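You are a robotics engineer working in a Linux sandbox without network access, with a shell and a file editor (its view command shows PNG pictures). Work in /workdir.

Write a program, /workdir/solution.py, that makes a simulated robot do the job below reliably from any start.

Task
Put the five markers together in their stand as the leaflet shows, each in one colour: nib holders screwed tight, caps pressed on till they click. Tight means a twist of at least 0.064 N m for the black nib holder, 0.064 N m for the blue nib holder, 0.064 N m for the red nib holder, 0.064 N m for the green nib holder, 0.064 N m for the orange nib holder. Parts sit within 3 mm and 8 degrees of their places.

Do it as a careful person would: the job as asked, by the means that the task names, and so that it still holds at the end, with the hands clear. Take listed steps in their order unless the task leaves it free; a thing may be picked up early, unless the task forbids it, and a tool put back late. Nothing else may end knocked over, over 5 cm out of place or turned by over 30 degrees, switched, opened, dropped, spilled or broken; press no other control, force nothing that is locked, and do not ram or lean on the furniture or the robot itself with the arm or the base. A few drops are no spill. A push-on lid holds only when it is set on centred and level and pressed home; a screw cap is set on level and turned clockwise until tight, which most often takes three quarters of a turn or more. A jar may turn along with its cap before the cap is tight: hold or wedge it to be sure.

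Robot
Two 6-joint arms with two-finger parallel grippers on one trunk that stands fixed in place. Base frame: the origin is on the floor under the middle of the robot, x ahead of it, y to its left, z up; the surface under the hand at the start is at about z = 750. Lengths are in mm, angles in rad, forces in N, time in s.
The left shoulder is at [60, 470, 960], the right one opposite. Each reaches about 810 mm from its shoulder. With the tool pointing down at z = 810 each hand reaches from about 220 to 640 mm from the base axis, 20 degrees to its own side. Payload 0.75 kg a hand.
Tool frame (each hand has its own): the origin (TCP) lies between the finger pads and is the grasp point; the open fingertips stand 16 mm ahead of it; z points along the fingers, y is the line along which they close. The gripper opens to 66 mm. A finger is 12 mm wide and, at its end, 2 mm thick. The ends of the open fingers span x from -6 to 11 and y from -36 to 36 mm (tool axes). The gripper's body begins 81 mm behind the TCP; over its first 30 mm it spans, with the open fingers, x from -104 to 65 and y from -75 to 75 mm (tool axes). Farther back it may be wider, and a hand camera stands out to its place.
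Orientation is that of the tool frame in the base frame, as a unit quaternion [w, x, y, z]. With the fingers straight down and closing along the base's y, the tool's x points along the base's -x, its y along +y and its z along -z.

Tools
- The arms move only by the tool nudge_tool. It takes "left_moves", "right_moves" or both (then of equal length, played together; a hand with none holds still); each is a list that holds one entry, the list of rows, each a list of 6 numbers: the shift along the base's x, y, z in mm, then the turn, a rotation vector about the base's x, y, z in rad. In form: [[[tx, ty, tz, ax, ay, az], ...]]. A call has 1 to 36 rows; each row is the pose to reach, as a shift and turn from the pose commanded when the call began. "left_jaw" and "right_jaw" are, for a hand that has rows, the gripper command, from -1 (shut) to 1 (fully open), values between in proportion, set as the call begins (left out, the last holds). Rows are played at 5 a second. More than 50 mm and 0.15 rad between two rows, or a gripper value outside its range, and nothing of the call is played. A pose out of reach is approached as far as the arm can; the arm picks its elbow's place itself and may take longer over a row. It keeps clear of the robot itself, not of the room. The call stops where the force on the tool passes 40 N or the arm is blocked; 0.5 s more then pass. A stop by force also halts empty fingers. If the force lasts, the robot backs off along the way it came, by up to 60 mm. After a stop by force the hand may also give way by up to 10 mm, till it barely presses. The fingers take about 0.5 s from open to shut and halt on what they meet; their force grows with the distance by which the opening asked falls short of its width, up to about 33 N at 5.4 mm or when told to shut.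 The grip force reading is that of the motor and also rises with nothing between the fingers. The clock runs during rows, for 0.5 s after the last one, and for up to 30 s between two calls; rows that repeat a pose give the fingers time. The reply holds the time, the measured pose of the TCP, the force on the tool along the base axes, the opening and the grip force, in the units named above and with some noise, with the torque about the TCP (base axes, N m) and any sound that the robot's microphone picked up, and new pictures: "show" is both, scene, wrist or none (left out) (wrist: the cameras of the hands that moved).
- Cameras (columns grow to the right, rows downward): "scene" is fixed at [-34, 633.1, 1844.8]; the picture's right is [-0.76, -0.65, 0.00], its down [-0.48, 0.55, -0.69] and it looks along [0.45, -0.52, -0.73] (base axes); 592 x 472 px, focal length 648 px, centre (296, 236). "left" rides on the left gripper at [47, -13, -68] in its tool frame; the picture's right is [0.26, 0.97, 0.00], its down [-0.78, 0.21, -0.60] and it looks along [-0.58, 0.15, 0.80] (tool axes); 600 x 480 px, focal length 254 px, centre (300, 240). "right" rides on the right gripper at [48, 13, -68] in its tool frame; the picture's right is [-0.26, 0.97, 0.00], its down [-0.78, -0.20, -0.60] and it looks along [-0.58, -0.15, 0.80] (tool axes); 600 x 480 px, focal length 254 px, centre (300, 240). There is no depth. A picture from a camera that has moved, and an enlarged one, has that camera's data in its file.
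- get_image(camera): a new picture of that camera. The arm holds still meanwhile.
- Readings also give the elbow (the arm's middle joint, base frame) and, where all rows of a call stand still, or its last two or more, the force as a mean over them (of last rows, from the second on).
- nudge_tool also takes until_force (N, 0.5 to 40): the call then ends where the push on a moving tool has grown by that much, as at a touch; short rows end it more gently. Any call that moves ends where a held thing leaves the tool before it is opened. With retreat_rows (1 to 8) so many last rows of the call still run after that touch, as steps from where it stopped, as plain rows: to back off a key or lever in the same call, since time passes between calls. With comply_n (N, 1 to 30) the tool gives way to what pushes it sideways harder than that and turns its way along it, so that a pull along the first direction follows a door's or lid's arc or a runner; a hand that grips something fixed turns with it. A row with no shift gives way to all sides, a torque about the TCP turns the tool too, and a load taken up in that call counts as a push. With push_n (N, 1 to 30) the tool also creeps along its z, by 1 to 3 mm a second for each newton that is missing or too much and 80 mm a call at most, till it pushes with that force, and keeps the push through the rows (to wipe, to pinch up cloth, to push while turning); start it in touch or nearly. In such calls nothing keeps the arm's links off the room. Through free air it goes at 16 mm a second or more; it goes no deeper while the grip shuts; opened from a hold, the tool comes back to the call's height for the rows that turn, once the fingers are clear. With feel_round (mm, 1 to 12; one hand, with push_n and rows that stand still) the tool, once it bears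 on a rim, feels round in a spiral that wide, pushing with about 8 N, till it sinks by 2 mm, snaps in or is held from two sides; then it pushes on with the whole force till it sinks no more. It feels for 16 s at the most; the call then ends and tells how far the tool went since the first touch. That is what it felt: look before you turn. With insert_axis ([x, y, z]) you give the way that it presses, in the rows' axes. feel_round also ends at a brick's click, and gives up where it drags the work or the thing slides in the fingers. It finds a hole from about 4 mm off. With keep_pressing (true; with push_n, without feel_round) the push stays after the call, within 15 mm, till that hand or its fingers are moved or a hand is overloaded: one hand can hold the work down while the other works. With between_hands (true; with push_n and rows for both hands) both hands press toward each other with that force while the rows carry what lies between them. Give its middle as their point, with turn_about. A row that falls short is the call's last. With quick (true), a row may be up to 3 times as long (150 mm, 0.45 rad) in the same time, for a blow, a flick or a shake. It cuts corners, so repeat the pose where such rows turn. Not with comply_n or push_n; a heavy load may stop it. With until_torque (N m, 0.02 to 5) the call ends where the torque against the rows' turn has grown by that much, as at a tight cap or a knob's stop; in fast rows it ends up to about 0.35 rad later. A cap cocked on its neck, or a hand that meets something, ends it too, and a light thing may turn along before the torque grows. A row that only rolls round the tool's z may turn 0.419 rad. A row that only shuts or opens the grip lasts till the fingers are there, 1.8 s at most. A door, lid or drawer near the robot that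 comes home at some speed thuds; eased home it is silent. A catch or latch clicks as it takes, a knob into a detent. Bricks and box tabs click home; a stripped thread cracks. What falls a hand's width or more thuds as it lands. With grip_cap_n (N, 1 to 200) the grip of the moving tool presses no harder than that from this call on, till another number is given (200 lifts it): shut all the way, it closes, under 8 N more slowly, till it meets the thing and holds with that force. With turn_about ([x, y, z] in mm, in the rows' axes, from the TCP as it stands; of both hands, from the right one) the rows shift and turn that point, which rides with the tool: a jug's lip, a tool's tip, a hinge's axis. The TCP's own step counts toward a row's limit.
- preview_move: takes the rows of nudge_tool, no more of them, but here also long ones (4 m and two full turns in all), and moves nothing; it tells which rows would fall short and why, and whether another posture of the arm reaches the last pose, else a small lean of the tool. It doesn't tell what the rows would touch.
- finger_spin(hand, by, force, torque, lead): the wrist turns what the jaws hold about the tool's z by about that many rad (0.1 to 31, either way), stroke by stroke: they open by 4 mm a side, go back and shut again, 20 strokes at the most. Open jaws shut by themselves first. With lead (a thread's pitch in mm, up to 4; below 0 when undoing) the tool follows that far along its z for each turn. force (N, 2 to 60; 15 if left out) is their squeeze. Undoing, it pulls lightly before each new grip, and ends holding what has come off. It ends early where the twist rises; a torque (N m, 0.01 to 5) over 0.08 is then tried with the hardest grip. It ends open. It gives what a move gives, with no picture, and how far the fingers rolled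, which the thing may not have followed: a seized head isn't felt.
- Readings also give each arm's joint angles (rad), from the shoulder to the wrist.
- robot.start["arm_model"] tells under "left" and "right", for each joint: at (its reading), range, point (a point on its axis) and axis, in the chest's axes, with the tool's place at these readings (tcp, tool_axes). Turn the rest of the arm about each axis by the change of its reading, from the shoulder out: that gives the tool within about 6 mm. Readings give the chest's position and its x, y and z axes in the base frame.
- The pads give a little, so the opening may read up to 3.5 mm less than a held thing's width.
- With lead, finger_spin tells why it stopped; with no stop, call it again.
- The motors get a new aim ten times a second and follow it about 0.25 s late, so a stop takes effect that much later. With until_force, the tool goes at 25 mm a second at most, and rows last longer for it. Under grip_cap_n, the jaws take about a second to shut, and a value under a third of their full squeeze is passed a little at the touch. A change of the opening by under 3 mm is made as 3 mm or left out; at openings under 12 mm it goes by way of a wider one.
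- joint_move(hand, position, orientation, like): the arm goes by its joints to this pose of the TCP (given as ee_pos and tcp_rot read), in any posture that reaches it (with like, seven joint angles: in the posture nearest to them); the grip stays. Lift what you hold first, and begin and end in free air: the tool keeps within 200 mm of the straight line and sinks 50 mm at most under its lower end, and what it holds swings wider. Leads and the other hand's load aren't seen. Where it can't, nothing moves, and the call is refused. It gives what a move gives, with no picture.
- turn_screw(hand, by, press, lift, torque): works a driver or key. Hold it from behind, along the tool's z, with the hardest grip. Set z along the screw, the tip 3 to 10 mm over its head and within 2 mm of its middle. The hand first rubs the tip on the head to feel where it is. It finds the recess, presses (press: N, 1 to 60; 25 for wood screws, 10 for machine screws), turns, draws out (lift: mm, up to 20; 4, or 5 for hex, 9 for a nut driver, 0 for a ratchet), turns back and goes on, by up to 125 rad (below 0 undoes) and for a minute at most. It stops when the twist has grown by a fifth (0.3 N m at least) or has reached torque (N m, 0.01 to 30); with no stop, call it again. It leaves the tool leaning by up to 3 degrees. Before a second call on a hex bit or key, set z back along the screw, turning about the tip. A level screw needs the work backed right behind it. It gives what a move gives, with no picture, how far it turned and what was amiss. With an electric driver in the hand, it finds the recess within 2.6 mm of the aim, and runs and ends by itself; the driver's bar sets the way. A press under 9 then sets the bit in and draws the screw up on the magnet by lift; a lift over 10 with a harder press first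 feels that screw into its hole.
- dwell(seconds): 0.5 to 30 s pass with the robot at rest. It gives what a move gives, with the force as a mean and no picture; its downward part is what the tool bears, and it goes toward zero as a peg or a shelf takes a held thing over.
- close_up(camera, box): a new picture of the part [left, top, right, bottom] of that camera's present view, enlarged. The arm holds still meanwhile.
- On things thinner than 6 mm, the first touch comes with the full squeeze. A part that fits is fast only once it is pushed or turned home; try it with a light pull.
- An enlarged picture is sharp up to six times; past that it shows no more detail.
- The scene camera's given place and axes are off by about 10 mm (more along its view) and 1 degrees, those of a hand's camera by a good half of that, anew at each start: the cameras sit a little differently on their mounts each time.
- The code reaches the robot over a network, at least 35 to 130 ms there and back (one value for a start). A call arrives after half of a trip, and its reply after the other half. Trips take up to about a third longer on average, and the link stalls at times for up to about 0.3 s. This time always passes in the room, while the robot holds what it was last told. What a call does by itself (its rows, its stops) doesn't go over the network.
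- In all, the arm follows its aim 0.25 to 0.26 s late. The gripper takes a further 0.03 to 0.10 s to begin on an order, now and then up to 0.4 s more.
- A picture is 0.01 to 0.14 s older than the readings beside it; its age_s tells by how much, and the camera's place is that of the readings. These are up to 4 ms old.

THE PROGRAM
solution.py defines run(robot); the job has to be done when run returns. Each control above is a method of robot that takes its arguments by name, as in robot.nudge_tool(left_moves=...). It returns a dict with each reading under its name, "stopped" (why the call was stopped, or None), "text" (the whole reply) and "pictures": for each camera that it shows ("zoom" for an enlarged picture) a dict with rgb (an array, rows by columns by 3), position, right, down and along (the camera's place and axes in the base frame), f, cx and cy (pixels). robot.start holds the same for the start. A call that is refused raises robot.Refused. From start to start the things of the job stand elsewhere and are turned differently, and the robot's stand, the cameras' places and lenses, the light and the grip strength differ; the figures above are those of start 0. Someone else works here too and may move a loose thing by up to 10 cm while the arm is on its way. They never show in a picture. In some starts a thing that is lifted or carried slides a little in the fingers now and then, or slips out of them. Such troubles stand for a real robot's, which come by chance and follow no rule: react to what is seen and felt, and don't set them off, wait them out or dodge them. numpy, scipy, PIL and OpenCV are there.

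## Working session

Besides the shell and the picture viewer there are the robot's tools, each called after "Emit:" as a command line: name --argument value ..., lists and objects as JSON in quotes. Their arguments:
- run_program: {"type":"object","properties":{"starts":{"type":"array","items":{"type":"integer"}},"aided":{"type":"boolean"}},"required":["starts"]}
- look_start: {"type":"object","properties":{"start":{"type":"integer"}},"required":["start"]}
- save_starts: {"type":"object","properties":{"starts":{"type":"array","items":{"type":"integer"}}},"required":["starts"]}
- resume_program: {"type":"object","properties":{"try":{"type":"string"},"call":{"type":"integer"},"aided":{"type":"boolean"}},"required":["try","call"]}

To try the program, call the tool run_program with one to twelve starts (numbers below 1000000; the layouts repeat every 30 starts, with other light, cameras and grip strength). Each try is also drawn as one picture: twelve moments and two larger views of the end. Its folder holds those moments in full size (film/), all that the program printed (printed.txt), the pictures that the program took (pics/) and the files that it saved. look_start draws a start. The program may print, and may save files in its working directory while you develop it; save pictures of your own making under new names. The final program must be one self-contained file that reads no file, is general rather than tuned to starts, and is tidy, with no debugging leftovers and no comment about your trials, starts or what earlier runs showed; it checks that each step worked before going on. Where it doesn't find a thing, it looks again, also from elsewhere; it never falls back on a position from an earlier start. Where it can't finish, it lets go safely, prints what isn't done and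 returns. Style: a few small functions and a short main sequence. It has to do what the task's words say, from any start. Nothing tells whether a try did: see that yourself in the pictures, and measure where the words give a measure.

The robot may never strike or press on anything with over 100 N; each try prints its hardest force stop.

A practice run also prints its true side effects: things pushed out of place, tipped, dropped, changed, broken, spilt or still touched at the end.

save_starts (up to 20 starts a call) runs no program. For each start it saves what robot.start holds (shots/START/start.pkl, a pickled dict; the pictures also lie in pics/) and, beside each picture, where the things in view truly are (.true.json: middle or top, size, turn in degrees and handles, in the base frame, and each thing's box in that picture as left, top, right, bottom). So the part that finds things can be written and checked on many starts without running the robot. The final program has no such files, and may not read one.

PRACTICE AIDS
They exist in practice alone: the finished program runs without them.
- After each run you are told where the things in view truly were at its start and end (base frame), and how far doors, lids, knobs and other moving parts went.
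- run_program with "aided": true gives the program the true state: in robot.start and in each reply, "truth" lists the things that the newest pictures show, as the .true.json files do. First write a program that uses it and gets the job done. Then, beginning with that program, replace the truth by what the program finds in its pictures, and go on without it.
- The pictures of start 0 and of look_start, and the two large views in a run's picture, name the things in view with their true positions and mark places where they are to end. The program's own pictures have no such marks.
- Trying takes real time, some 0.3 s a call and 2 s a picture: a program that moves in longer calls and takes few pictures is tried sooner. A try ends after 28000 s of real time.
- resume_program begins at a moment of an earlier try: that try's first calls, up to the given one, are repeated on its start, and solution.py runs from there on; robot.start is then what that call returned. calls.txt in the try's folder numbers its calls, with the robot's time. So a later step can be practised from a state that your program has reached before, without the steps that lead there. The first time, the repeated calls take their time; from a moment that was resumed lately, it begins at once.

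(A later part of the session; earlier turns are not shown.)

```bash
cd /workdir && cat src/e_parts.py src/f_bench.py
```

```text
# ---------------------------------------------------------------- the parts' shapes

WHITE, HOLLOW, OWN, FACE = 1, 2, 3, 4  # the last two have the part's own colour
# Rings from the foot up: height, half length of the flats, radius, and what the surface above looks like.
PROFILES = {
    "barrel": ((0, 0, 0, OWN), (0, 8, 0.8, OWN), (0.9, 8, 2.2, OWN), (2.6, 8, 3, OWN), (34.6, 8, 3, WHITE),
               (45.3, 8, 3, OWN), (77.6, 8, 3, OWN), (79.3, 8, 2.2, OWN), (80.1, 8, 0.8, OWN), (80.1, 0, 8.2, WHITE),
               (88, 0, 8.2, WHITE), (88, 0, 7.15, HOLLOW), (88, 0, 0, 0)),
    "cartridge": ((0, 0, 0, OWN), (0, 0, 4.8, OWN), (2, 0, 5.8, OWN), (78, 0, 5.8, WHITE), (88, 0, 5.8, WHITE),
                  (90, 0, 4.6, WHITE), (90, 0, 0, 0)),
    "nib holder": ((0, 0, 0, OWN), (0, 0, 8.8, FACE), (0, 0, 11.6, OWN), (20.3, 0, 11.6, OWN), (23.8, 0, 10.75, OWN),
                   (23.8, 0, 7.1, WHITE), (35, 0, 7.1, WHITE), (44.8, 0, 4.2, WHITE), (44.8, 0, 2.8, OWN),
                   (50.7, 0, 2.8, OWN), (54.8, 0, 1, OWN), (54.8, 0, 0, 0)),
    "cap": ((0, 0, 0, OWN), (0, 0, 8.6, FACE), (0, 0, 10.45, OWN), (35.7, 0, 10.45, OWN), (39, 0, 9.5, FACE),
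            (39, 0, 0, 0)),
}
GRIP_HEIGHT = {"barrel": 64, "cartridge": 78, "nib holder": 17, "cap": 25}
# Heights of a part's foot over the table: where it meets what takes it, where it is let go, and where it ends.
MOUTH = {"barrel": 35, "cartridge": 98, "nib holder": 110, "cap": 145}
SEAT = {"barrel": 10, "cartridge": 38, "nib holder": 96, "cap": 118}
HOME = {"barrel": 10, "cartridge": 20, "nib holder": 90.4, "cap": 114.3}


class Shape:
    """A part as a mesh of rings."""

    def __init__(self, profile):
        self.profile = profile = np.array(profile, float)
        rings = [np.r_[a[:3] + (b - a)[:3] * t, a[3]] for a, b in zip(profile, profile[1:])
                 for t in np.linspace(0, 1, int((b[0] - a[0]) / 3.3) + 1, endpoint=False)]
        height, flat, radius, looks = np.array(rings + [profile[-1]]).T[..., None, None]
        around = turn(Z, np.arange(97) * np.pi / 48)[:, :2, 0]
        rim = (flat + radius + 1e-3) * around / abs(around).max(1, keepdims=True)
        core = np.clip(rim, -flat, flat)
        self.mesh = mesh = np.dstack([core + radius * unit(rim - core), height + 0 * rim[..., :1]])
        self.normals = np.cross(mesh[1:, 1:] - mesh[:-1, :-1], mesh[1:, :-1] - mesh[:-1, 1:])
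        self.levels = (self.normals * mesh[:-1, :-1]).sum(2)
        self.looks = looks[:-1, 0]
        self.length, self.radius = profile[-1, 0], (profile[:, 1] + profile[:, 2]).max()
        self.hull = mesh[np.isin(height.ravel(), profile[:, 0]), :96:12].reshape(-1, 3)

    def distance(self, points):
        """Roughly how far points in the part's frame are from it (below zero inside)."""
        flat, radius = (np.interp(points[..., 2:], self.profile[:, 0], self.profile[:, k]) for k in (1, 2))
        sideways = norm(np.maximum(abs(points[..., :2]) - flat, 0), axis=-1) - radius[..., 0]
        return np.maximum(sideways, abs(points[..., 2] - self.length / 2) - self.length / 2)

    def outline(self, eye, covered):
        """Edges seen from the eye above a height: point, direction, 0, and the side that has the colour."""
        mesh, looks = self.mesh, self.looks * (self.normals @ eye > self.levels)
        edges = []
        for start, end, inner, outer in ((mesh[:-1, 1:], mesh[1:, 1:], looks, np.roll(looks, -1, 1)),
                                         (mesh[1:-1, 1::4], mesh[1:-1, 2::4], looks[1:, 1::4], looks[:-1, 1::4])):
            on = inner != outer
            side = (inner[on] >= OWN) * 1.0 - (outer[on] >= OWN)
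            edges.append(np.c_[(start[on] + end[on]) / 2, unit(end[on] - start[on]), 0 * side, side])
        edges = np.vstack(edges)
        passed = edges[:, :3] + unit(eye - edges[:, :3]) * np.array([2, 4, 7, 11, 16, 23, 32, 45])[:, None, None]
        return edges[(self.distance(passed) > -0.4).all(0) & (edges[:, 2] > covered)]


SHAPES = {kind: Shape(profile) for kind, profile in PROFILES.items()}


class Part:
    def __init__(self, kind, colour, pose):
        self.kind, self.colour, self.shape, self.pose = kind, colour, SHAPES[kind], pose
        self.opening = 2 * self.shape.radius + 14  # of fingers that pass it
        self.fast = False  # in its place for good

    def __repr__(self):
        return f"{self.colour} {self.kind}"

    @property
    def upright(self):
        return self.pose[2, 2] > 0.9

    @property
    def middle(self):
        return self.pose[:3, 3] + self.pose[:3, 2] * self.shape.length / 2

    @property
    def surround(self):
        return apply(self.pose, self.shape.hull + 8 * unit(self.shape.hull - self.shape.length / 2 * Z))

    def play(self, slide, lean):
        """How far it may have shifted, and turned about its own axes; only a barrel shows a turn about its length."""
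        return *np.broadcast_to(slide, 3), lean, lean, 0.1 if self.kind == "barrel" else 1e-4

    def outline(self, eye):
        """Its edges, less those that a tray, a socket or a barrel may hide."""
        foot = self.pose[2, 3]
        cover = BLOCK[2] + 2 if foot < 15 else MOUTH["cartridge"] if self.kind == "cartridge" and foot < 25 else 0
        return self.shape.outline(eye, cover - foot if self.upright and self.shape.length > 60 and foot > 2.5 else -1)


# ---------------------------------------------------------------- finding the parts

SURE = 0.52  # score from which a part counts as seen


def likeness(views, part, offsets=np.zeros((1, 3))):
    """How well (up to 1) the part's colour ends at its outline in the views, for each shift of it."""
    total, weight = np.zeros(len(offsets)), 0.3
    for view in views:
        pose = inv(view.camera) @ part.pose
        edges = part.outline(inv(pose)[:3, 3])
        scale = view.scale(part.middle)
        inward = view.trace(edges, pose)[1] * edges[:, 7:] * -(1 + scale)
        pixels = view.pixels(apply(part.pose, edges[:, :3]) + offsets[:, None])
        shares = sample(view.free, pixels) * min(scale, 1.5) * abs(edges[:, 7]) / (abs(edges[:, 7]).sum() + 1)
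        tint = view.tints[part.colour]
        total += (shares * (sample(tint, pixels + inward) - sample(tint, pixels - inward))).sum(1) / 255
        weight += shares.sum(1)
    return total / weight


@functools.lru_cache(5)
def coloured_spots(views, colour):
    """Points over the table that have a colour in most views, the plainest first."""
    spots = []
    for height in (6, 16, 30, 44, 62):
        grid = plan_grid(340, 560, 4, height)
        total, weight = 0, 1.5
        for view in views:
            pixels = view.pixels(grid)
            free = sample(view.free, pixels)
            total, weight = total + free * sample(view.tints[colour], pixels) / 255, weight + free
        plan = cv2.GaussianBlur(total / weight, (0, 0), 1.2)
        plan -= cv2.morphologyEx(plan, cv2.MORPH_OPEN, np.ones((15, 15)))
        peaks = (plan == cv2.dilate(plan, np.ones((7, 7)))) & (plan > 0.15)
        spots += zip(plan[peaks], grid[peaks])
    return [spot for _, spot in sorted(spots, key=lambda entry: -entry[0])[:100]]


def resting_poses(kind, lying):
    """Ways for a part to rest with the middle of its coloured length over the origin."""
    shape = SHAPES[kind]
    if not lying:
        return turn(Z, np.arange(0, 90, 15 if kind == "barrel" else 90) * DEG)
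    middle = 12 if kind == "nib holder" else shape.length / 2
    return shift(shape.radius * Z) @ turn(Z, np.arange(0, 360, 15) * DEG) @ turn(Y, np.pi / 2) @ shift(-middle * Z)


def best_views(views, colour, spot):
    def worth(view):
        pixel = view.pixels(spot[None])
        return sample(view.free, pixel)[0] * (100 + sample(view.tints[colour], pixel)[0]) * min(view.scale(spot), 2)

    return sorted(filter(worth, views), key=worth)[-6:]


def fit_part(views, part, spread, reach, slack=0.01, align=False):
    """Move a part, by about `spread` at most, onto its edges in the views; returns the share of them that it meets.

    Each view may be off by `slack` mm; with `align` it is then put right by what was found.
    """
    start = shift(part.middle - part.pose[:3, 3]) @ part.pose
    to_foot, cameras = inv(start) @ part.pose, np.array([view.camera for view in views])

    def posed(numbers):
        return shift(numbers[..., :3]) @ start @ turn(numbers[..., 3:6]) @ to_foot

    def shifted_cameras(numbers):
        return shift(numbers[..., 6:].reshape(-1, len(views), 3)) @ cameras

    def place(numbers):
        return inv(shifted_cameras(numbers)) @ posed(numbers)

    scale = np.mean([view.scale(part.middle) for view in views])
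    reaches = np.int32(2 + scale * reach * np.array([1, 0.8, 0.6, 0.4, 0.2, 0.1]))
    spread = np.r_[spread, np.repeat(np.broadcast_to(slack, len(views)), 3)]
    numbers, miss = fit(views, part.outline, place, 0 * spread, spread, reaches)
    part.pose = posed(numbers)
    for view, camera in zip(views if align else (), shifted_cameras(numbers)[0]):
        view.camera = camera
    expected = sum(sample(view.free, view.trace(part.outline(inv(pose)[:3, 3]), pose)[0]).sum()
                   for view, pose in zip(views, place(numbers)[0]))
    return (abs(miss) < 0.5 + 0.3 * scale).sum() / max(expected, 30)


def sighting(views, part, reach=2, slack=0.5):
    """Fit a resting part to the views; returns how surely (up to 1) they show it there."""
    share = fit_part(views, part, part.play((3, 3, 2), 0.01 if part.upright else 0.1), reach, slack)
    return np.sqrt(share * max(likeness(views, part)[0], 0))


def part_at(views, kind, colour, spot, lying):
    """The likeliest pose of a part near a spot: (score, part)."""
    floors = (25, 35) if lying and spot[2] > 20 else (0, 7)
    offsets = np.array(list(itertools.product(range(-9, 10, 3), range(-9, 10, 3), floors)))
    views, poses = best_views(views, colour, spot), shift(spot * (1, 1, 0)) @ resting_poses(kind, lying)
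    if lying and kind == "barrel":
        poses = np.vstack([poses @ shift(along * Z) for along in (-18, 26)])
    scores = np.array([likeness(views, Part(kind, colour, pose), offsets) for pose in poses])
    pose, offset = np.unravel_index(scores.argmax(), scores.shape)
    part = Part(kind, colour, shift(offsets[offset]) @ poses[pose])
    return sighting(views, part) if scores.max() > 0.2 else 0, part


def candidates(views, kind, colour, known):
    """Where the views may show a part, apart from the known ones: (score, part), the likeliest first."""
    def taken(point, gap):
        return any(part.shape.distance(apply(inv(part.pose), point[None])) < gap for part in known)

    spots, found = [spot for spot in coloured_spots(tuple(views), colour) if not taken(spot, 6)], []
    for lying in (False, True):
        for spot in [spot for spot in spots if spot[2] < 50 or not lying][:15 if lying else 60]:
            score, part = part_at(views, kind, colour, spot, lying)
            if score > SURE + 0.08:
                return [(score, part)]
            if score > 0.3 and not taken(part.middle, 3):
                found.append((score, part))
    return sorted(found, key=lambda entry: -entry[0])


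# ---------------------------------------------------------------- the bench: what stands where, and how to get round it

LEAFLET = shift((168, 20, 0)) @ turn(Y, 24 * DEG) @ shift(50 * X), 50, 215, 315  # it leans back behind the stand
SIGHT = turn(X, 27 * DEG)  # from a hand camera's axis to the middle of what the fingers leave free


def box_distance(points, pose, half_x, half_y, height):
    beyond = abs(apply(inv(pose), points) - height / 2 * Z) - (half_x, half_y, height / 2)
    return norm(np.maximum(beyond, 0), axis=-1) + np.minimum(beyond.max(-1), 0)


def pointing(heading, tilt):
    """The tool tilted from straight down toward a heading, its camera underneath."""
    return turn(Z, heading) @ turn(Y, np.pi - tilt)


class Bench:
    """All poses are in the frame of the stand as it was first seen, with the table at z = 0."""

    def __init__(self, robot):
        self.arms = [Arm(robot, name) for name in SHOULDERS]
        self.stand, self.sockets = np.eye(4), {}
        self.boxes = [LEAFLET]
        self.floor = 100.0  # kept above until the parts have been found
        self.parts = []  # those whose place is known
        self.random = np.random.default_rng(0)

    def other(self, arm):
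        return self.arms[arm is self.arms[0]]

    def nearest(self, point):
        return min(self.arms, key=lambda arm: norm(point - arm.shoulder - arm.errors[6:9]))

    def socket(self, part, heights):
        return self.stand @ shift((0, self.sockets[part.colour], heights[part.kind]))

    def in_stand(self, part):
        return part.upright and norm((self.socket(part, HOME) - part.pose)[:3, 3]) < 11

    def gaps(self, points, ignore):
        """How far points are from the nearest thing on the table."""
        boxes = self.boxes + [(self.stand, *BLOCK), (self.stand, *BASE)]
        gaps = np.min([box_distance(points, *box) for box in boxes], axis=0)
        for part in self.parts:
            if part not in ignore:
                near = abs(points - part.middle).max(-1) < 120
                gaps[near] = np.minimum(gaps[near], part.shape.distance(apply(inv(part.pose), points[near])))
        return gaps

    def clearance(self, middles, radii, ignore):
        """For each row of balls, the least gap (mm) to the table and the things on it."""
        to_table = middles[..., 2] - self.floor + np.where(radii > 0, -12, 10)
        return (np.minimum(self.gaps(middles, ignore), to_table) - radii).min(-1)

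    def gaps_to_other(self, arm, points):
        other = self.other(arm)
        middles, radii = other.balls(other.joints, other.opening, loaded=False)
        return (cdist(points.reshape(-1, 3), middles) - radii).min(1).reshape(points.shape[:-1])

    def room(self, arm, q, opening):
        """For each row of joints, the arm's gap to the things and its gap, less a margin, to the other arm."""
        middles, radii = arm.balls(q, opening or arm.opening)
        return self.clearance(middles, radii, [arm.load]), (self.gaps_to_other(arm, middles) - radii).min(-1) - 25

    def route(self, arm, goal, opening):
        """A path to the given joints, raised and drawn in as far as is needed, and by how much it is too tight."""
        start, routes = arm.joints, []
        for lift, fold in sorted(itertools.product((0, 0.08, 0.16, 0.25, 0.4, 0.6), (0, 0.5)), key=sum):
            up, inward = np.array([0, -lift, 0, 0, 0, 0]), np.array([0, -0.7 * fold, fold, 0, 0, 0])
            corners = start, start + up, (start + goal) / 2 + up + inward, goal + up, goal
            path = np.vstack([np.linspace(a, b, row_count(a, b, 40) + 1)[1:] for a, b in zip(corners, corners[1:])])
            fine = np.linspace([start, *path[:-1]], path, 3, axis=1).reshape(-1, 6)
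            gaps, tips = np.array(self.room(arm, fine, opening)), arm.tool_at(fine)[:, :3, 3]
            wanted = np.min([gaps[:, [end]] - 1 + 0.15 * norm(tips - tips[end], axis=1) for end in (0, -1)], axis=0)
            routes.append((path, (np.clip(wanted, [[-99], [0]], 25) - gaps).max()))
            if routes[-1][1] <= 0:
                break
        return min(routes, key=lambda route: route[1])

    def go(self, arm, tool, opening=None):
        """Take an arm to a tool pose, sending the other one away if the way is tight."""
        path, tight = self.route(arm, arm.joints_for(tool), opening)
        if tight > 0:
            self.park(self.other(arm))
            path, _ = self.route(arm, arm.joints_for(tool), opening)
        arm.travel(path, opening=opening)

    def park(self, arm):
        parked = backward(shift((240, -90 * arm.side, 60)) @ pointing(0, 0)) + arm.errors[:6]
        if abs(arm.joints - parked).max() > 0.1:
            arm.travel(self.route(arm, parked, None)[0])

    def viewpoints(self, arm, points, nearest, farthest, count=20000):
        """Rows of joints from which the hand's camera takes in all the points, and the camera's poses there."""
        heading, tilt, roll, distance = self.random.uniform((-np.pi, 0, -np.pi, nearest),
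                                                            (np.pi, 80 * DEG, np.pi, farthest), (count, 4)).T
        cameras = (shift(points.mean(0)) @ pointing(heading, tilt) @ turn(Z, roll) @ shift(np.outer(-distance, Z))
                   @ inv(SIGHT))
        q = arm.joints_for(cameras @ inv(moved(arm.mount, arm.errors[9:])))
        seen = apply(inv(cameras), points)
        good = (joint_room(q) > 0.1) & (abs(seen[..., :2] / seen[..., 2:] + (0, 0.52)) < (1.0, 0.33)).all((1, 2))
        return q[good], cameras[good]

    def blocked(self, arm, eyes, point):
        """For each eye, how much (0 to 1) the things and the other arm are in the way of seeing a point."""
        passed = point + unit(eyes - point)[:, None] * np.arange(35, 150, 12)[:, None]
        return ramp(np.minimum(self.gaps(passed, []), self.gaps_to_other(arm, passed)).min(1), 16, 2)

    def go_to_best(self, arm, options, costs):
        """Go to the cheapest of the given joints that leaves room round the arm; says whether there was one."""
        for q in options[np.argsort(costs)[:400]]:
            if np.min(self.room(arm, q[None], FULL_OPENING)) > 30:
                path, tight = self.route(arm, q, FULL_OPENING)
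                if tight < 5:
                    arm.travel(path, opening=FULL_OPENING)
                    return True
        return False


# ---------------------------------------------------------------- looking round

def calibrate(bench, arm):
    """Find the arm's errors from pictures of the stand taken in unlike postures; returns the pictures."""
    views, seen, tried = [], [], []
    for _ in range(24):
        aim = bench.random.uniform(-1, 1, 3) * (80, 200, 0) if tried and not views else 0
        options, cameras = bench.viewpoints(arm, box_corners(*BLOCK) + aim, *((170, 280) if views else (280, 340)))
        eyes = cameras[:, :3, 3]
        costs = 4 * np.maximum(eyes[:, 0] + 20, 0) + np.maximum(170 - eyes[:, 2], 0)
        if views:
            costs -= 20 * cdist(options, tried + arm.errors[:6], w=(4, 4, 4, 1, 2, 1)).min(1)
        else:
            costs -= 200 * abs(cameras[:, 1, 0]) + eyes[:, 2]
        bench.go_to_best(arm, options, costs)
        tried.append(arm.motors)
        view = arm.look()
        stand = spot_stand(view, bench.stand)
        if stand is not None:
            views.append(view)
            seen.append(stand)
            solve_arm(arm, views, seen)
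        if len(views) == 8:
            arm.grey[:] = table_colour(views)
            return views
    raise Trouble("the stand was not found")


def look_round(bench, points, count, nearest, enlarged=False, arm=None):
    """Pictures of some points from unlike sides."""
    views, middle = [], points.mean(0)
    arm = arm or bench.nearest(middle)
    if not bench.other(arm).load:
        bench.park(bench.other(arm))
    options, cameras = bench.viewpoints(arm, points, nearest, nearest + 80)
    eyes = cameras[:, :3, 3]
    sights = unit(eyes - middle)
    costs = 2 * abs(sights[:, 2] - 0.75) + ramp(eyes[:, 0], 120, 220) + 2 * enlarged * bench.blocked(arm, eyes, middle)
    for _ in range(count):
        if bench.go_to_best(arm, options, costs + 0.15 * abs(options - arm.joints).sum(1)):
            views.append(arm.look(points if enlarged else None))
            costs += 4 * np.maximum(sights @ unit(views[-1].camera[:3, 3] - middle) - 0.4, 0)
    return views


def inspect(bench, part):
    """Look closely at where a part is thought to be, from three sides; says whether it is there."""
    views = look_round(bench, part.surround, 3, 130, enlarged=True)
    poses = [part.pose]
    if part.kind in ("cap", "cartridge") or not part.upright:
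        length = 24 if part.kind == "nib holder" else 78 if part.kind != "cap" else part.shape.length
        poses.append(part.pose @ shift(length * Z) @ turn(X, np.pi))
    trials = [Part(part.kind, part.colour, pose) for pose in poses]
    scores = [sighting(views, trial, 3) if views else 0 for trial in trials]
    part.pose = trials[np.argmax(scores)].pose
    return max(scores) > SURE


def recognise(bench, part, views):
    """Find a part in the views and make sure of it; says whether it was found."""
    tried = []
    for _, found in candidates(views, part.kind, part.colour, bench.parts):
        if len(tried) < 3 and all(norm(found.middle - middle) > 10 for middle in tried):
            tried.append(found.middle)
            if inspect(bench, found):
                part.pose = found.pose
                bench.parts.append(part)
                return True
    return False


def patch(x, y):
    return box_corners(60, 60, 30) + (x, y, 0)


def survey(bench):
    """Calibrate the arms and look the table over; returns all parts, found or not."""
    views = []
    for arm in bench.arms:
        bench.park(bench.other(arm))
        arm.errors[6:9] = bench.other(arm).errors[6:9]
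        views += calibrate(bench, arm)
        for x, y in ((-80, 150), (-80, 380), (130, 380), (130, 170)):
            views += look_round(bench, patch(x, y * arm.side), 2, 220, arm=arm)
    bench.sockets = socket_colours(views)
    parts = [Part(kind, colour, np.eye(4)) for kind in SHAPES for colour in COLOURS]
    for part in parts:
        for score, found in candidates(views, part.kind, part.colour, bench.parts)[:1]:
            if score > SURE and found.upright:
                part.pose = found.pose
                bench.parts.append(part)
    for part in parts:
        if part not in bench.parts:
            recognise(bench, part, views)
    feet = np.array([part.pose[:3, 3] for part in bench.parts if part.shape.length > 60 and 3 < part.pose[2, 3] < 8])
    if len(feet):
        low, high = feet.min(0)[:2] - (25, 35), feet.max(0)[:2] + (25, 35)
        bench.boxes.append((shift((*(low + high) / 2, 0)), *(high - low) / 2, 25))  # the tray that they stand in
    bench.floor = 0
    return parts


def find_stand(bench, arm):
    """See where the stand is now; what is in it has gone with it."""
    for view in look_round(bench, apply(bench.stand, box_corners(*BLOCK)), 2, 260, arm=arm):
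        seen = spot_stand(view, bench.stand)
        if seen is not None:
            stand = moved(np.eye(4), step_between(np.eye(4), view.camera @ seen) * (1, 1, 0, 0, 0, 1))
            for part in filter(bench.in_stand, bench.parts):
                part.pose = stand @ inv(bench.stand) @ part.pose
            bench.stand = stand


def search(bench, part):
    """Look for a part, first where it was last and then farther and farther off."""
    last = part.middle[:2]
    if norm(last - bench.socket(part, HOME)[:2, 3]) < 15:
        part.pose = bench.socket(part, SEAT if part.kind == "nib holder" else HOME)
        views = look_round(bench, part.surround, 3, 130, enlarged=True)
        if views and fit_part(views, part, part.play(2, 0.03), 3, 0.5) > 0.55:
            bench.parts.append(part)
            return
    others = itertools.product((-200, -70, 110), np.arange(-450, 451, 150))
    for x, y in [last, *sorted(others, key=lambda place: norm(place - last))]:
        if recognise(bench, part, look_round(bench, patch(x, y), 4, 220)):
            return
    raise LookupError("it was not found")
```

```bash
cd /workdir && cat src/g_hands.py dev/hook.py build.sh lg
```

```text
# ---------------------------------------------------------------- choosing grasps

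PINCH = np.array([3.0, 0.0, 6.0])  # the point between the finger pads that is put on a part's axis
TILTS = np.array([15, 25, 33, 40, 47, 54, 61, 70, 90, 110, 130, -50, -70, -90, -110, -130]) * DEG
RISE, HOVER, REGRASP_COST = 60.0, 24.0, 1.5


def grasp(part, tilt):
    """Tool poses in a part's frame."""
    return shift(GRIP_HEIGHT[part.kind] * Z) @ pointing(0, tilt) @ shift(-PINCH)


def spins(part):
    """Turns about its length that leave a part looking the same."""
    return turn(Z, np.arange(0, 360, 90 if part.kind == "barrel" else 10) * DEG)


def shortening(part, pose, tools):
    """How far tools must draw back for their fingertips to clear what the part rests on."""
    tips = np.vstack([finger_points(part.opening, side)[:6] for side in (-1, 1)])
    under = apply(pose, part.shape.hull)[:, 2].min() + 1 - apply(tools, tips)[..., 2].min(-1)
    return np.maximum(under, 0) / np.maximum(-tools[..., 2, 2], 0.1)


def awkwardness(bench, arm, part, pose, tools, rise=RISE):
    """A cost for each tool pose round a part in a pose; infinite where the arm cannot take it."""
    short = shortening(part, pose, tools)
    tools = tools @ shift(-short[..., None] * Z)
    q, raised = arm.joints_for(tools), arm.joints_for(shift(rise * Z) @ tools)
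    room, elbow = np.minimum(joint_room(q), joint_room(raised)), np.minimum(q[..., 2], raised[..., 2])
    good = (room > 0) & (short < 9) & (tools[..., 2, 2] < -0.3) & (abs(q - raised).max(-1) < 0.9)
    gap = np.full(room.shape, -9.0)
    stacked = [other for other in bench.parts if norm((other.pose - pose)[:2, 3]) < 8]
    if good.any():
        gap[good] = bench.clearance(*arm.balls(q[good], part.opening, loaded=False), [part, *stacked])
    cost = (12 / (abs(gap + 3) + 0.1) + 0.1 / (abs(room) + 0.05) + 4 * np.maximum(0.75 - elbow, 0) + short / 5
            + abs(tools[..., 2, 2] + 0.85) + 0.1 * abs(q[..., 3]) + bench.random.uniform(0, 0.1, room.shape))
    return np.where(gap > -2, cost, np.inf)


def free_spot(bench, part):
    """A place on the table, clear of other things, that both arms reach well."""
    between = np.mean([arm.shoulder + arm.errors[6:9] for arm in bench.arms], axis=0) * (1, 1, 0)
    offsets = plan_grid(60, 100, 10, 0).reshape(-1, 3)
    spots = between + 270 * X + offsets
    return spots[np.argmax(np.minimum(bench.gaps(spots, [part]), 90) - 0.4 * norm(offsets, axis=1))]


def stops(bench, part):
    """Poses to put a part in, its place in the stand first, and what it costs to get it there from each."""
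    rests = [*resting_poses(part.kind, False)[::2], *resting_poses(part.kind, True)[::3]]
    poses = [bench.socket(part, SEAT), *shift(free_spot(bench, part)) @ rests]
    costs = np.hstack([stop_costs(bench, arm, part, poses, grasp(part, TILTS)).min(2) for arm in bench.arms])
    extra = REGRASP_COST + 3 * (np.array(poses)[:, 2, 2] < 0.5)
    onward = np.r_[0, np.full(len(rests), np.inf)]
    for _ in range(2):
        onward = np.minimum(onward, extra + (costs + (costs + onward[:, None]).min(0)).min(1))
    return poses, onward


def stop_costs(bench, arm, part, poses, grasps):
    """Awkwardness for each pose, grasp and spin. Into the stand a part goes only where the hand's camera sees it in."""
    rises = [max(RISE, MOUTH[part.kind] - SEAT[part.kind] + HOVER)] + [RISE] * (len(poses) - 1)
    costs = np.array([awkwardness(bench, arm, part, pose, pose @ spins(part) @ grasps[:, None], rise)
                      for pose, rise in zip(poses, rises)])
    costs[0, grasps[:, 2, 0] > 0] = np.inf
    return costs


def cheapest(costs):
    if np.isinf(np.min(costs)):
        raise LookupError("no arm can get at it")
    return np.unravel_index(np.argmin(costs), np.shape(costs))


def choose_grasp(bench, part):
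    """The arm and the tool's pose in the part's frame with which it gets to the stand most easily."""
    poses, onward = stops(bench, part)
    grasps = spins(part) @ grasp(part, TILTS)[:, None]
    costs = [awkwardness(bench, arm, part, part.pose, part.pose @ grasps)
             + (stop_costs(bench, arm, part, poses, grasps[:, 0]).min(2) + onward[:, None]).min(0)[:, None]
             for arm in bench.arms]
    arm, tilt, spin = cheapest(costs)
    return bench.arms[arm], grasps[tilt, spin]


def choose_stop(bench, arm):
    """The pose to put the load in, and whether that is its place in the stand."""
    poses, onward = stops(bench, arm.load)
    stop, spin = cheapest(stop_costs(bench, arm, arm.load, poses, inv(arm.grip)[None])[:, 0] + onward[:, None])
    return poses[stop] @ spins(arm.load)[spin], stop == 0


def choose_stroke(bench, part):
    """The arm and the tool's poses in the part's frame for a long, easy clockwise turn."""
    best = -np.inf, None, None
    for arm, tilt in itertools.product(bench.arms, TILTS[:7]):
        grasps = turn(Z, np.arange(360, -180, -7.5) * DEG) @ grasp(part, tilt)
        costs = awkwardness(bench, arm, part, part.pose, part.pose @ grasps)
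        costs[1:][abs(np.diff(arm.joints_for(part.pose @ grasps), axis=0)).max(1) > 0.4] = np.inf
        for first, count in itertools.product(range(48), range(4, 25)):
            worth = np.log(count) - 0.7 * costs[first:first + count].max()
            if worth > best[0]:
                best = worth, arm, grasps[first:first + count]
    if best[1] is None:
        raise LookupError("no arm can turn it")
    return best[1:]


# ---------------------------------------------------------------- taking and placing

def lose(bench, part, why):
    bench.parts.remove(part)
    raise Trouble(why)


def reach_for(bench, arm, part, held):
    """Put the open fingers round a resting part, following it by eye; `held` is the tool's pose in its frame."""
    bench.go(arm, shift(RISE * Z) @ part.pose @ held, part.opening)
    views = [arm.look(part.surround)]
    if sighting(views, part, 4, 0.01) < 0.35:
        lose(bench, part, "it is not where it was")
    arm.move(shift(HOVER * Z) @ part.pose @ held, 15)
    views.append(arm.look(part.surround))
    if sighting(views, part, 2, 0.2) < 0.35:
        lose(bench, part, "it is not where it was")
    tool = part.pose @ held
    arm.descend(tool @ shift(-shortening(part, part.pose, tool) * Z), PINCH)


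def squeeze(arm, part, force=200):
    arm.set_jaws(0, force)
    return abs(arm.opening + 1.5 - 2 * part.shape.radius) < 3.5


def let_go(arm, part):
    arm.load = None
    arm.set_jaws(part.opening)
    arm.move(shift(RISE * Z) @ arm.tool, 15)


def pick(bench, part):
    arm, held = choose_grasp(bench, part)
    reach_for(bench, arm, part, held)
    if not squeeze(arm, part):
        lose(bench, part, "the fingers missed it")
    arm.load, arm.grip = part, inv(arm.tool) @ part.pose
    arm.move(shift(45 * Z) @ arm.tool, 9)


def watch(bench, arm, mouth):
    """Pictures of the load over a mouth, from its own hand and from the side by the other hand."""
    helper, spot = bench.other(arm), mouth[:3, 3]
    points = spot + box_corners(18, 18, arm.load.shape.length + HOVER + 45) - 45 * Z
    options, cameras = bench.viewpoints(helper, points, 200, 340)
    eyes = cameras[:, :3, 3]
    sights, own = unit(eyes - spot), unit((arm.camera(arm.motors, arm.errors)[:3, 3] - spot) * (1, 1, 0))
    costs = 3 * (sights @ own) ** 2 + 3 * abs(sights[:, 2] - 0.45) + 0.3 * abs(options - helper.joints).sum(1)
    costs += sum(bench.blocked(helper, eyes, spot + height * Z) for height in (0, HOVER + 10))
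    bench.go_to_best(helper, options, costs)
    side = helper.look(points)
    views = [arm.look(points), side]
    for finger in (-1, 1):
        side.hide(apply(arm.tool, finger_points(arm.opening, finger)))
    return views


def fit_mouth(bench, arm, views, mouth):
    """Line the views up on what is to take the load; returns the mouth's pose as they show it."""
    kinds, part = list(SHAPES), arm.load
    if part.kind == kinds[0]:
        under, play = Stand(bench.stand), (0.01, 0.01, 0.01, 0.002, 0.002, 0.01)
    else:
        under = Part(kinds[0] if part.kind != "cap" else "nib holder", part.colour, None)
        under.pose, play = bench.socket(under, HOME), under.play((0.5, 0.5, 0.1), 0.02)
    before = under.pose
    if fit_part(views, under, play, 4, 1.5, align=True) < 0.35:
        find_stand(bench, bench.other(arm))
        raise Trouble("its place is not where it was")
    return under.pose @ inv(before) @ mouth


def fit_load(arm, views, slack):
    """Measure how the load sits in the fingers now."""
    part, trials = arm.load, []
    for slide, swing in [(0, 0), *itertools.product((0, -6), (-0.12, 0.12, -0.25, 0.25)), (-6, 0)]:
        part.pose = shift(slide * Z) @ arm.tool @ shift(PINCH) @ turn(Y, swing) @ shift(-PINCH) @ arm.grip
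        trials.append((fit_part(views, part, part.play(2, 0.05), 4, slack), part.pose))
        if trials[-1][0] > 0.6:
            break
    share, part.pose = max(trials, key=lambda trial: trial[0])
    if share > 0.3:
        arm.grip = inv(arm.tool) @ part.pose
    return share > 0.3


def put(bench, arm):
    """Put the load in its place in the stand, or down on the table for a better grasp."""
    part = arm.load
    pose, final = choose_stop(bench, arm)
    depth = MOUTH[part.kind] - SEAT[part.kind] if final else 0
    mouth = shift(depth * Z) @ pose
    bench.go(arm, shift(HOVER * Z) @ mouth @ inv(arm.grip))
    part.pose = arm.tool @ arm.grip
    views = watch(bench, arm, mouth)
    if final:
        mouth = fit_mouth(bench, arm, views, mouth)
    if not fit_load(arm, views, (0.01, 0.01 if final else 2)) and final:
        raise Trouble("it was not made out in the fingers")
    foot, entry = arm.grip[:3, 3], min(depth - 2, 3)
    entered, seated = (shift(-down * Z) @ mouth @ inv(arm.grip) for down in (entry, depth - 2))
    arm.descend(shift(2 * Z) @ mouth @ inv(arm.grip), foot)
    if final and not (arm.lower(entered, foot) and arm.lower(seated, foot, 3 + depth / 10)):
        raise Trouble("it did not go in")
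    arm.shove(-5 * Z)
    part.pose = shift((HOME[part.kind] - SEAT[part.kind]) * Z) @ pose if final else pose
    if final and part.kind == "cap":
        press(arm, part)
    let_go(arm, part)


# ---------------------------------------------------------------- screwing and pressing

TWIST, SCREW_GRIP = 0.1, 20  # N m at which a stroke ends; N with which the fingers slip only above that


def press(arm, part):
    """Push the cap in the fingers down until it is heard to click."""
    tool = arm.tool
    for _ in range(16):
        part.fast = any(sound in str(arm.reply.get("heard")) for sound in ("snap", "click"))
        if part.fast or arm.force[2] > 32:
            break
        arm.sink(tool, PINCH, 4)


def thread_gap(bench, arm, part):
    """How far the nib holder between the open fingers is seen to stand above its place on the barrel."""
    barrel = Part("barrel", part.colour, None)
    barrel.pose = bench.socket(barrel, HOME)
    views = [arm.look(np.vstack([part.surround, barrel.middle]))]
    fit_part(views, barrel, barrel.play(0.01, 0.01), 3, 1.5, align=True)
    seen = Part(part.kind, part.colour, barrel.pose @ shift((HOME[part.kind] - HOME["barrel"]) * Z))
    tight = seen.middle
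    fit_part(views, seen, seen.play((0.1, 0.1, 3), 0.005), 3)
    return (seen.middle - tight)[2]


def screw(bench, part):
    """Turn a nib holder clockwise, stroke by stroke, until it twice withstands the twist and sits on the barrel."""
    arm, grasps = choose_stroke(bench, part)
    part.pose = shift((SEAT[part.kind] - 2 - part.pose[2, 3]) * Z) @ part.pose
    reach_for(bench, arm, part, grasps[0])
    axis, stalls = moved(bench.socket(part, HOME), step_between(bench.stand, part.pose) * (0, 0, 0, 0, 0, 1)), 0
    axis[:2, 3] = part.pose[:2, 3]
    stroke = arm.joints_for(shift(2 * Z) @ axis @ grasps)
    for _ in range(2 + 280 // len(stroke)):
        gripped = squeeze(arm, part, SCREW_GRIP)
        arm.travel(stroke[1:], press=3, until_torque=TWIST)
        stalls = stalls + 1 if gripped and arm.twisted else 0
        arm.set_jaws(part.opening)
        if stalls == 2:
            part.fast = thread_gap(bench, arm, part) < 1
            break
        reached = np.argmin(norm(stroke - arm.joints, axis=1))
        arm.travel(stroke[reached::-1])
        arm.aim = arm.motors
    part.pose = axis
    let_go(arm, part)


def fasten(bench, part):
    if part.kind == "nib holder":
        screw(bench, part)
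    elif part.kind == "cap":
        arm, held = choose_grasp(bench, part)
        reach_for(bench, arm, part, held)
        if squeeze(arm, part):
            press(arm, part)
        let_go(arm, part)
    else:
        part.fast = True


# ---------------------------------------------------------------- the job

def recover(bench, part):
    """After a step that failed: note what the fingers have lost, and get the hands out of the way."""
    for arm in bench.arms:
        arm.rest()
        if arm.load:
            part.pose = arm.tool @ arm.grip
            if not squeeze(arm, part):
                arm.load = None
                bench.parts.remove(part)
        if not arm.load and arm.opening < part.opening - 3:
            arm.set_jaws(part.opening)
        if arm.tool[2, 3] < 170:
            arm.move(shift(50 * Z) @ arm.tool, 12)


def fit_in(bench, part):
    """Bring one part to its place, whatever state it is found in."""
    for _ in range(16):
        holders = [arm for arm in bench.arms if arm.load is part]
        try:
            if holders:
                put(bench, holders[0])
            elif part not in bench.parts:
                search(bench, part)
            elif not bench.in_stand(part):
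                pick(bench, part)
            else:
                fasten(bench, part)
        except Trouble as trouble:
            print(f"{part}: {trouble}; trying again")
            recover(bench, part)
        except LookupError as error:
            print(f"{part}: {error}")
            break
        if part.fast:
            break


def run(robot):
    bench = Bench(robot)
    parts = survey(bench)
    assemble(bench, parts)


def assemble(bench, parts):
    for part in parts:
        if not part.fast and all(other.fast for other in parts[:parts.index(part)] if other.colour == part.colour):
            fit_in(bench, part)
    for arm in bench.arms:
        bench.park(arm)
    print("not done:", [part for part in parts if not part.fast])
# ---- dev only
import pickle,time,os,json,traceback,sys
np.set_printoptions(suppress=True,linewidth=200,precision=1)
LOGF=open('log.txt','w');QUIET=[0];ALL=[]
def log(*a):
    print(f'[{REC.n}]',*a,file=LOGF,flush=True)
class Rec:
    def __init__(s,robot,n):
        s.r=robot;s.start=robot.start;s.Refused=robot.Refused;s.n=n;s.f=open('calls.pkl','wb');s.t0=time.time();s.t=0;s.rec('start',{},robot.start)
    def rec(s,name,kw,r):
        d={k:v for k,v in r.items() if k!='pictures'};d['call']=(name,kw);d['wall']=time.time()-s.t0;d['n']=s.n
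        pickle.dump(d,s.f);s.f.flush();s.last=r;s.t=r.get('time',s.t)
        if name!='start' and r.get('stopped') and 'torque' not in r['stopped']: log('! STOPPED',r['stopped'])
        if name!='start' and r.get('heard'): log('heard',r['heard'])
    def __getattr__(s,name):
        def call(**kw):
            r=getattr(s.r,name)(**kw);s.n+=1;s.rec(name,kw,r);return r
        return call
def hook(robot,n=0):
    global REC
    REC=Rec(robot,n);os.makedirs('views',exist_ok=True);os.makedirs('states',exist_ok=True);os.makedirs('fits',exist_ok=True);return REC
def wrap(name,owner=None):
    def deco(f):
        g=getattr(owner,name) if owner else globals()[name]
        h=lambda *a,**k:f(g,*a,**k)
        setattr(owner,name,h) if owner else globals().__setitem__(name,h)
    return deco
def P6(T): return np.r_[T[:3,3],Rotation.from_matrix(T[:3,:3]).as_rotvec()/DEG]
def PZ(T): return f'{T[:3,3]}'+('' if T[2,2]>.99 else f' axis{T[:3,2]}')
def D6(a,b): return step_between(a,b)/np.repeat([1,DEG],3)
@wrap('look',Arm)
def _(g,self,*a,**k):
    v=g(self,*a,**k);v.n=REC.n
    pic=dict(v.picture);pic['rgb']=cv2.imencode('.jpg',np.ascontiguousarray(pic['rgb']),[1,97,7,0x111111])[1]
    pickle.dump(dict(picture=pic,camera=v.camera,motors=v.motors,free=np.packbits(v.free>0),tool=self.tool,opening=self.opening,arm=self.name,grey=self.grey),open(f'views/{REC.n:04d}.pkl','wb'));return v
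@wrap('candidates')
def _(g,views,kind,colour,known):
    QUIET[0]+=1;t=time.process_time();r=g(views,kind,colour,known);QUIET[0]-=1
    log('cand',colour,kind,f'{time.process_time()-t:.0f}s',*[f'{s:.2f} {PZ(p.pose)}' for s,p in r[:1]]);return r
NF=[0]
@wrap('fit_part')
def _(g,views,part,*a,**k):
    p0=part.pose;C=[v.camera for v in views];r=g(views,part,*a,**k)
    if not QUIET[0]:
        NF[0]+=1;who=sys._getframe(2).f_code.co_name
        pickle.dump(dict(n=[v.n for v in views],before=C,after=[v.camera for v in views],free=[cv2.imencode('.png',v.free)[1] for v in views],kind=getattr(part,'kind',None),colour=getattr(part,'colour',None),p0=p0,p1=part.pose,a=a,k=k,r=r,who=who),open(f'fits/{NF[0]:04d}.pkl','wb'))
        like=f' like {likeness(views,part)[0]:.2f}' if isinstance(part,Part) else ''
        log(f'  #{NF[0]}',who,f'{r:.2f}'+like,D6(p0,part.pose),*([(v.camera-c)[:3,3] for v,c in zip(views,C)] if k.get('align') else []))
    return r
@wrap('choose_grasp')
def _(g,b,p):
    a,h=g(b,p);T=p.pose@h;log(' grasp',a.name,'tilt',round(np.arccos(-h[2,2])/DEG*-np.sign(h[2,0])),'q',a.joints_for(T),'cost',awkwardness(DUP(b),a,p,p.pose,T[None]),PZ(p.pose));return a,h
def DUP(b):
    import copy;c=copy.copy(b);c.random=np.random.default_rng(1);return c
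@wrap('choose_stop')
def _(g,b,a):
    P,f=g(b,a);T=P@inv(a.grip);log(' stop','final' if f else 'RELAY',PZ(P),'q',a.joints_for(T),'cost',awkwardness(DUP(b),a,a.load,P,T[None]),'open',a.opening);return P,f
@wrap('choose_stroke')
def _(g,b,p):
    a,h=g(b,p);log(' stroke',a.name,'tilt',round(np.arccos(-h[0,2,2])/DEG),'deg',7.5*(len(h)-1),'cost',awkwardness(DUP(b),a,p,p.pose,p.pose@h).max().round(1));return a,h
@wrap('lower',Arm)
def _(g,a,tool,pt,*k):
    n=REC.n;r=g(a,tool,pt,*k);log('  lower',REC.n-n,(apply(a.tool,pt)-apply(tool,pt))[0],D6(tool,a.tool)[3:],'' if r else f'! BLOCKED {a.force}');return r
@wrap('travel',Arm)
def _(g,a,path,**k):
    t=a.tool;o=a.opening;g(a,path,**k)
    if 'until_torque' in k: log('   turn',apply(t,PINCH)[0]-apply(a.tool_at(path[0]),PINCH)[0],apply(a.tool,PINCH)[0]-apply(a.tool_at(path[0]),PINCH)[0],round(D6(t,a.tool)[5]),o,a.opening,f"TWIST {a.tool[:3,2]@a.reply[a.name+'_moment']:.2f}" if a.twisted else '')
@wrap('thread_gap')
def _(g,*a):
    r=g(*a);log('  gap',round(r,2));return r
@wrap('press')
def _(g,a,p):
    t=a.tool;n=REC.n;g(a,p);log('  press',REC.n-n,D6(t,a.tool),a.force,p.fast)
@wrap('recover')
def _(g,b,p):
    log('! TROUBLE',p,sys.exc_info()[1]);g(b,p);save(b)
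@wrap('search')
def _(g,b,p):
    log('! search',p);g(b,p);log('! found',PZ(p.pose))
@wrap('fit_in')
def _(g,b,p):
    save(b);log('==',p,'t',round(REC.t),'wall',round(time.time()-REC.t0),'cpu',round(time.process_time()));g(b,p)
    if not p.fast: log('! FAILED',p)
@wrap('survey')
def _(g,b):
    r=g(b);ALL[:]=r;log('sockets',[int(y) for y in b.sockets.values()],'tray',[(x[0][:2,3],np.array(x[1:])) for x in b.boxes[1:]])
    if len(b.parts)<20: log('! missing',[p for p in r if p not in b.parts])
    return r
def save(bench):
    d=dict(parts=[dict({k:v for k,v in p.__dict__.items() if k!='shape'},known=p in bench.parts) for p in ALL],
      arms=[dict({k:v for k,v in a.__dict__.items() if k not in('robot','reply')},load=ALL.index(a.load) if a.load else None) for a in bench.arms],
      pics={c:dict(p,rgb=np.zeros(p['rgb'].shape[:2]+(0,))) for c,p in REC.start['pictures'].items()},
      extra={k:v for k,v in bench.__dict__.items() if k not in('arms','parts')})
    pickle.dump(d,open(f'states/{REC.n}.pkl','wb'))
def restore(robot,run,n):
    robot=hook(robot,n);d=pickle.load(open(f'/workdir/runs/{run}/states/{n}.pkl','rb'));robot.start=dict(robot.dwell(seconds=.5),pictures=d['pics']);b=Bench(robot);b.__dict__.update(d['extra'])
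    for p in d['parts']:
        q=Part(p['kind'],p['colour'],p['pose']);q.__dict__.update(p);ALL.append(q)
        if p['known']: b.parts.append(q)
    for a,s in zip(b.arms,d['arms']):
        a.__dict__.update(s);a.load=None if s['load'] is None else ALL[s['load']];a.read(robot.start)
    return b
@wrap('run')
def _(g,robot):
    g(hook(robot));log('== END t',round(REC.t),'wall',round(time.time()-REC.t0),'cpu',round(time.process_time()))
#!/bin/bash
cd /workdir; if [ -n "$1" ]; then cat src/*.py dev/hook.py "$@" > solution.py; else cat src/*.py > solution.py; fi; python -m py_compile solution.py
#!/bin/bash
d=$(ls -d /workdir/runs/${1}* | tail -1); sed -E 's/  +/ /g; s/([0-9]\.[0-9]{2})[0-9]+/\1/g; s/\[ /[/g' $d/log.txt
```

```bash
cd /workdir && cat dev/off.py dev/sub.py sv && ls runs | tail -5 && ./build.sh dev/full.py
```

```text
import glob,pickle,json,sys,time,os
from PIL import Image
for f in sorted(glob.glob('/workdir/src/*.py')): exec(compile(open(f).read(),f,'exec'))
np.set_printoptions(suppress=True,linewidth=200,precision=2)
def loadpic(f):
    j=json.load(open(f[:-4]+'.json')); j['rgb']=np.array(Image.open(f).convert('RGB')); return j
class Fake:
    def __init__(s,start): s.start=start
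    def get_image(s,camera): return {'pictures':{camera:s.pic}}
def overlay(v,shape,pose,bare=(-1,999),size=300,pad=12,raw=False):
    E=shape.outline((inv(pose)@v.camera)[:3,3],bare);px,n=v.trace(E,inv(v.camera)@pose);c=(px.min(0)+px.max(0))/2;r=np.ptp(px,axis=0).max()/2+pad;s=size/2/r
    M=np.array([[s,0,-(c[0]-r-.5)*s-.5],[0,s,-(c[1]-r-.5)*s-.5]]);im=cv2.warpAffine((255*(v.picture['rgb']/255)**.75).astype('uint8'),M,(size,size),flags=cv2.INTER_CUBIC)
    if not raw:
      for u,f in zip((px-c+r)*s,sample(v.free,px)): cv2.circle(im,(int(np.clip(u[0],-9,9999)),int(np.clip(u[1],-9,9999))),1,(0,255,255) if f>.99 else (255,0,255),-1)
    return im
def sheet(ims,fn,n=6):
    ims=list(ims);ims+=[0*ims[0]]*(-len(ims)%n);Image.fromarray(np.vstack([np.hstack(ims[i:i+n]) for i in range(0,len(ims),n)])).save(fn)
def truth0(s):
    T={}
    for c in ('scene','left','right'):
        for t in json.load(open(f'/workdir/shots/{s%30}/pics/000_{c}.true.json'))['things']: T[t['name'].replace('ink ','').replace('marker ','')]=t
    return T
def calls(run):
    L=[];f=open(glob.glob(f'/workdir/runs/{run}')[0]+'/calls.pkl','rb')
    while 1:
        try: L.append(pickle.load(f))
        except EOFError: return L
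def loadview(f):
    d=pickle.load(open(f,'rb'));d['picture']['rgb']=cv2.imdecode(d['picture']['rgb'],1);v=View(d['picture'],d['camera'],d['motors'],d.get('grey',np.full(3,128.)))
    v.free=np.unpackbits(d['free'])[:v.free.size].reshape(v.free.shape);v.tool=d['tool'];v.opening=d['opening'];v.arm=d['arm'];v.n=int(f[-8:-4]);return v
def loadviews(run): return [loadview(f) for f in sorted(glob.glob(f'/workdir/runs/{run}/views/*.pkl'))]
def P6(T): return np.r_[T[:3,3],Rotation.from_matrix(T[:3,:3]).as_euler('ZYX',degrees=True)[::-1]]
def D6(a,b): return step_between(a,b)/np.repeat([1,DEG],3)
def plot(x,y,c=None,w=520,h=160,title=''):
    im=np.full((h,w,3),255,'uint8');x=np.array(x,float);y=np.array(y,float)
    fx=lambda v:int(40+(v-x.min())/(np.ptp(x)+1e-9)*(w-50));fy=lambda v:int(h-15-(v-y.min())/(np.ptp(y)+1e-9)*(h-25))
    def ticks(v):
        s=10**np.floor(np.log10(np.ptp(v)+1e-9));s=s*(.2 if np.ptp(v)/s<1.5 else .5 if np.ptp(v)/s<3.5 else 1);return np.arange(np.ceil(v.min()/s),v.max()/s)*s
    for t in ticks(y): cv2.line(im,(40,fy(t)),(w,fy(t)),(215,)*3);cv2.putText(im,f'{t:.4g}',(0,fy(t)+3),0,.35,(0,0,0))
    for t in ticks(x): cv2.line(im,(fx(t),0),(fx(t),h-12),(215,)*3);cv2.putText(im,f'{t:.4g}',(fx(t)-8,h-2),0,.35,(0,0,0))
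    for i in range(len(x)): cv2.circle(im,(fx(x[i]),fy(y[i])),2,[(0,0,0),(230,0,0),(0,160,0),(230,140,0),(0,0,255)][int(c[i]) if c is not None else 0],-1)
    cv2.putText(im,title,(45,10),0,.4,(0,0,0));return im
def surveyviews(run):
    V=loadviews(run);C=pickle.load(open(f'/workdir/runs/{run}/cams.pkl','rb'));V=[v for v in V if v.n in C]
    for v in V: v.camera=C[v.n]
    for h in ('left','right'):
        W=[v for v in V if v.arm==h];g=table_colour(W[:8])
        for v in W: v.grey=g
    return V
def origin(s): return np.array([565 if s%30==3 else 515,{0:-100,1:-100,6:-100,16:-100,4:-50,10:-50,7:50,12:50,14:100}.get(s%30,0),750.])
def truepart(s,name):
    t=truth0(s)[name];c,k=name.split(' ',1);P=shift(np.array(t['centre'])-origin(s))@turn(Z,t['yaw']*DEG)
    if t['tilt']>20: P=P@turn(X,-t['tilt']*DEG)
    return Part(k,c,P@shift(-Z*SHAPES[k].length/2))
def jointlog(run,name):
    "per call: n, time, motors, cartesian-accumulated aim (from first reading), joint torques, lead aim"
    C=calls(run);a=Arm.__new__(Arm);a.name=name;a.side=1 if name=='left' else -1;out=[];cmd=None
    for c in C:
        if name+'_ee_pos' not in c: continue
        a.read(c)
        if cmd is None: cmd=forward(a.motors)
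        rows=c['call'][1].get(name+'_moves');pre=cmd
        if rows: pre=moved(cmd,np.array(rows[0][max(-2,-len(rows[0]))]));cmd=moved(cmd,np.array(rows[0][-1]))
        tau=jacobian(a.motors).T@np.r_[c[name+'_force'],np.array(c[name+'_moment'])*1000]
        out.append(dict(n=c['n'],t=c['time'],q=a.motors,aim=backward(cmd),lead=backward(pre),tau=tau,rows=len(rows[0]) if rows else 0,c=c))
    return out
def sub(f,*pairs):
    s=open(f).read()
    for a,b in zip(pairs[::2],pairs[1::2]):
        assert a in s,(f,a); s=s.replace(a,b)
    open(f,'w').write(s)
def between(f,a,b,new):
    s=open(f).read();i=s.index(a);j=s.index(b,i+1) if b else len(s);open(f,'w').write(s[:i]+new+s[j:])
#!/usr/bin/env python
exec(open('/workdir/dev/off.py').read())
d=sorted(glob.glob(f'/workdir/runs/{sys.argv[1]}*'))[-1];n=int(sys.argv[2]);w=int(sys.argv[3]);N=[]
for a in sys.argv[4:]: N+=range(int(a.split('-')[0]),int(a.split('-')[-1])+1)
ims=[]
for f in sorted(glob.glob(d+'/views/*.pkl')):
    if N and int(f[-8:-4]) not in N: continue
    v=loadview(f);im=cv2.resize((255*(v.picture['rgb']/255)**.8).astype('uint8'),(w,w*4//5),interpolation=cv2.INTER_AREA);cv2.putText(im,f"{v.n} {v.arm[0]} f{v.picture['f']:.0f} {v.rgb.shape[1]}",(2,12),0,.4,(255,255,0));ims.append(im)
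sheet(ims,'/workdir/tmp/m.png',n)
015_start5
016_start5
017_start5
018_start5
019_start5
```

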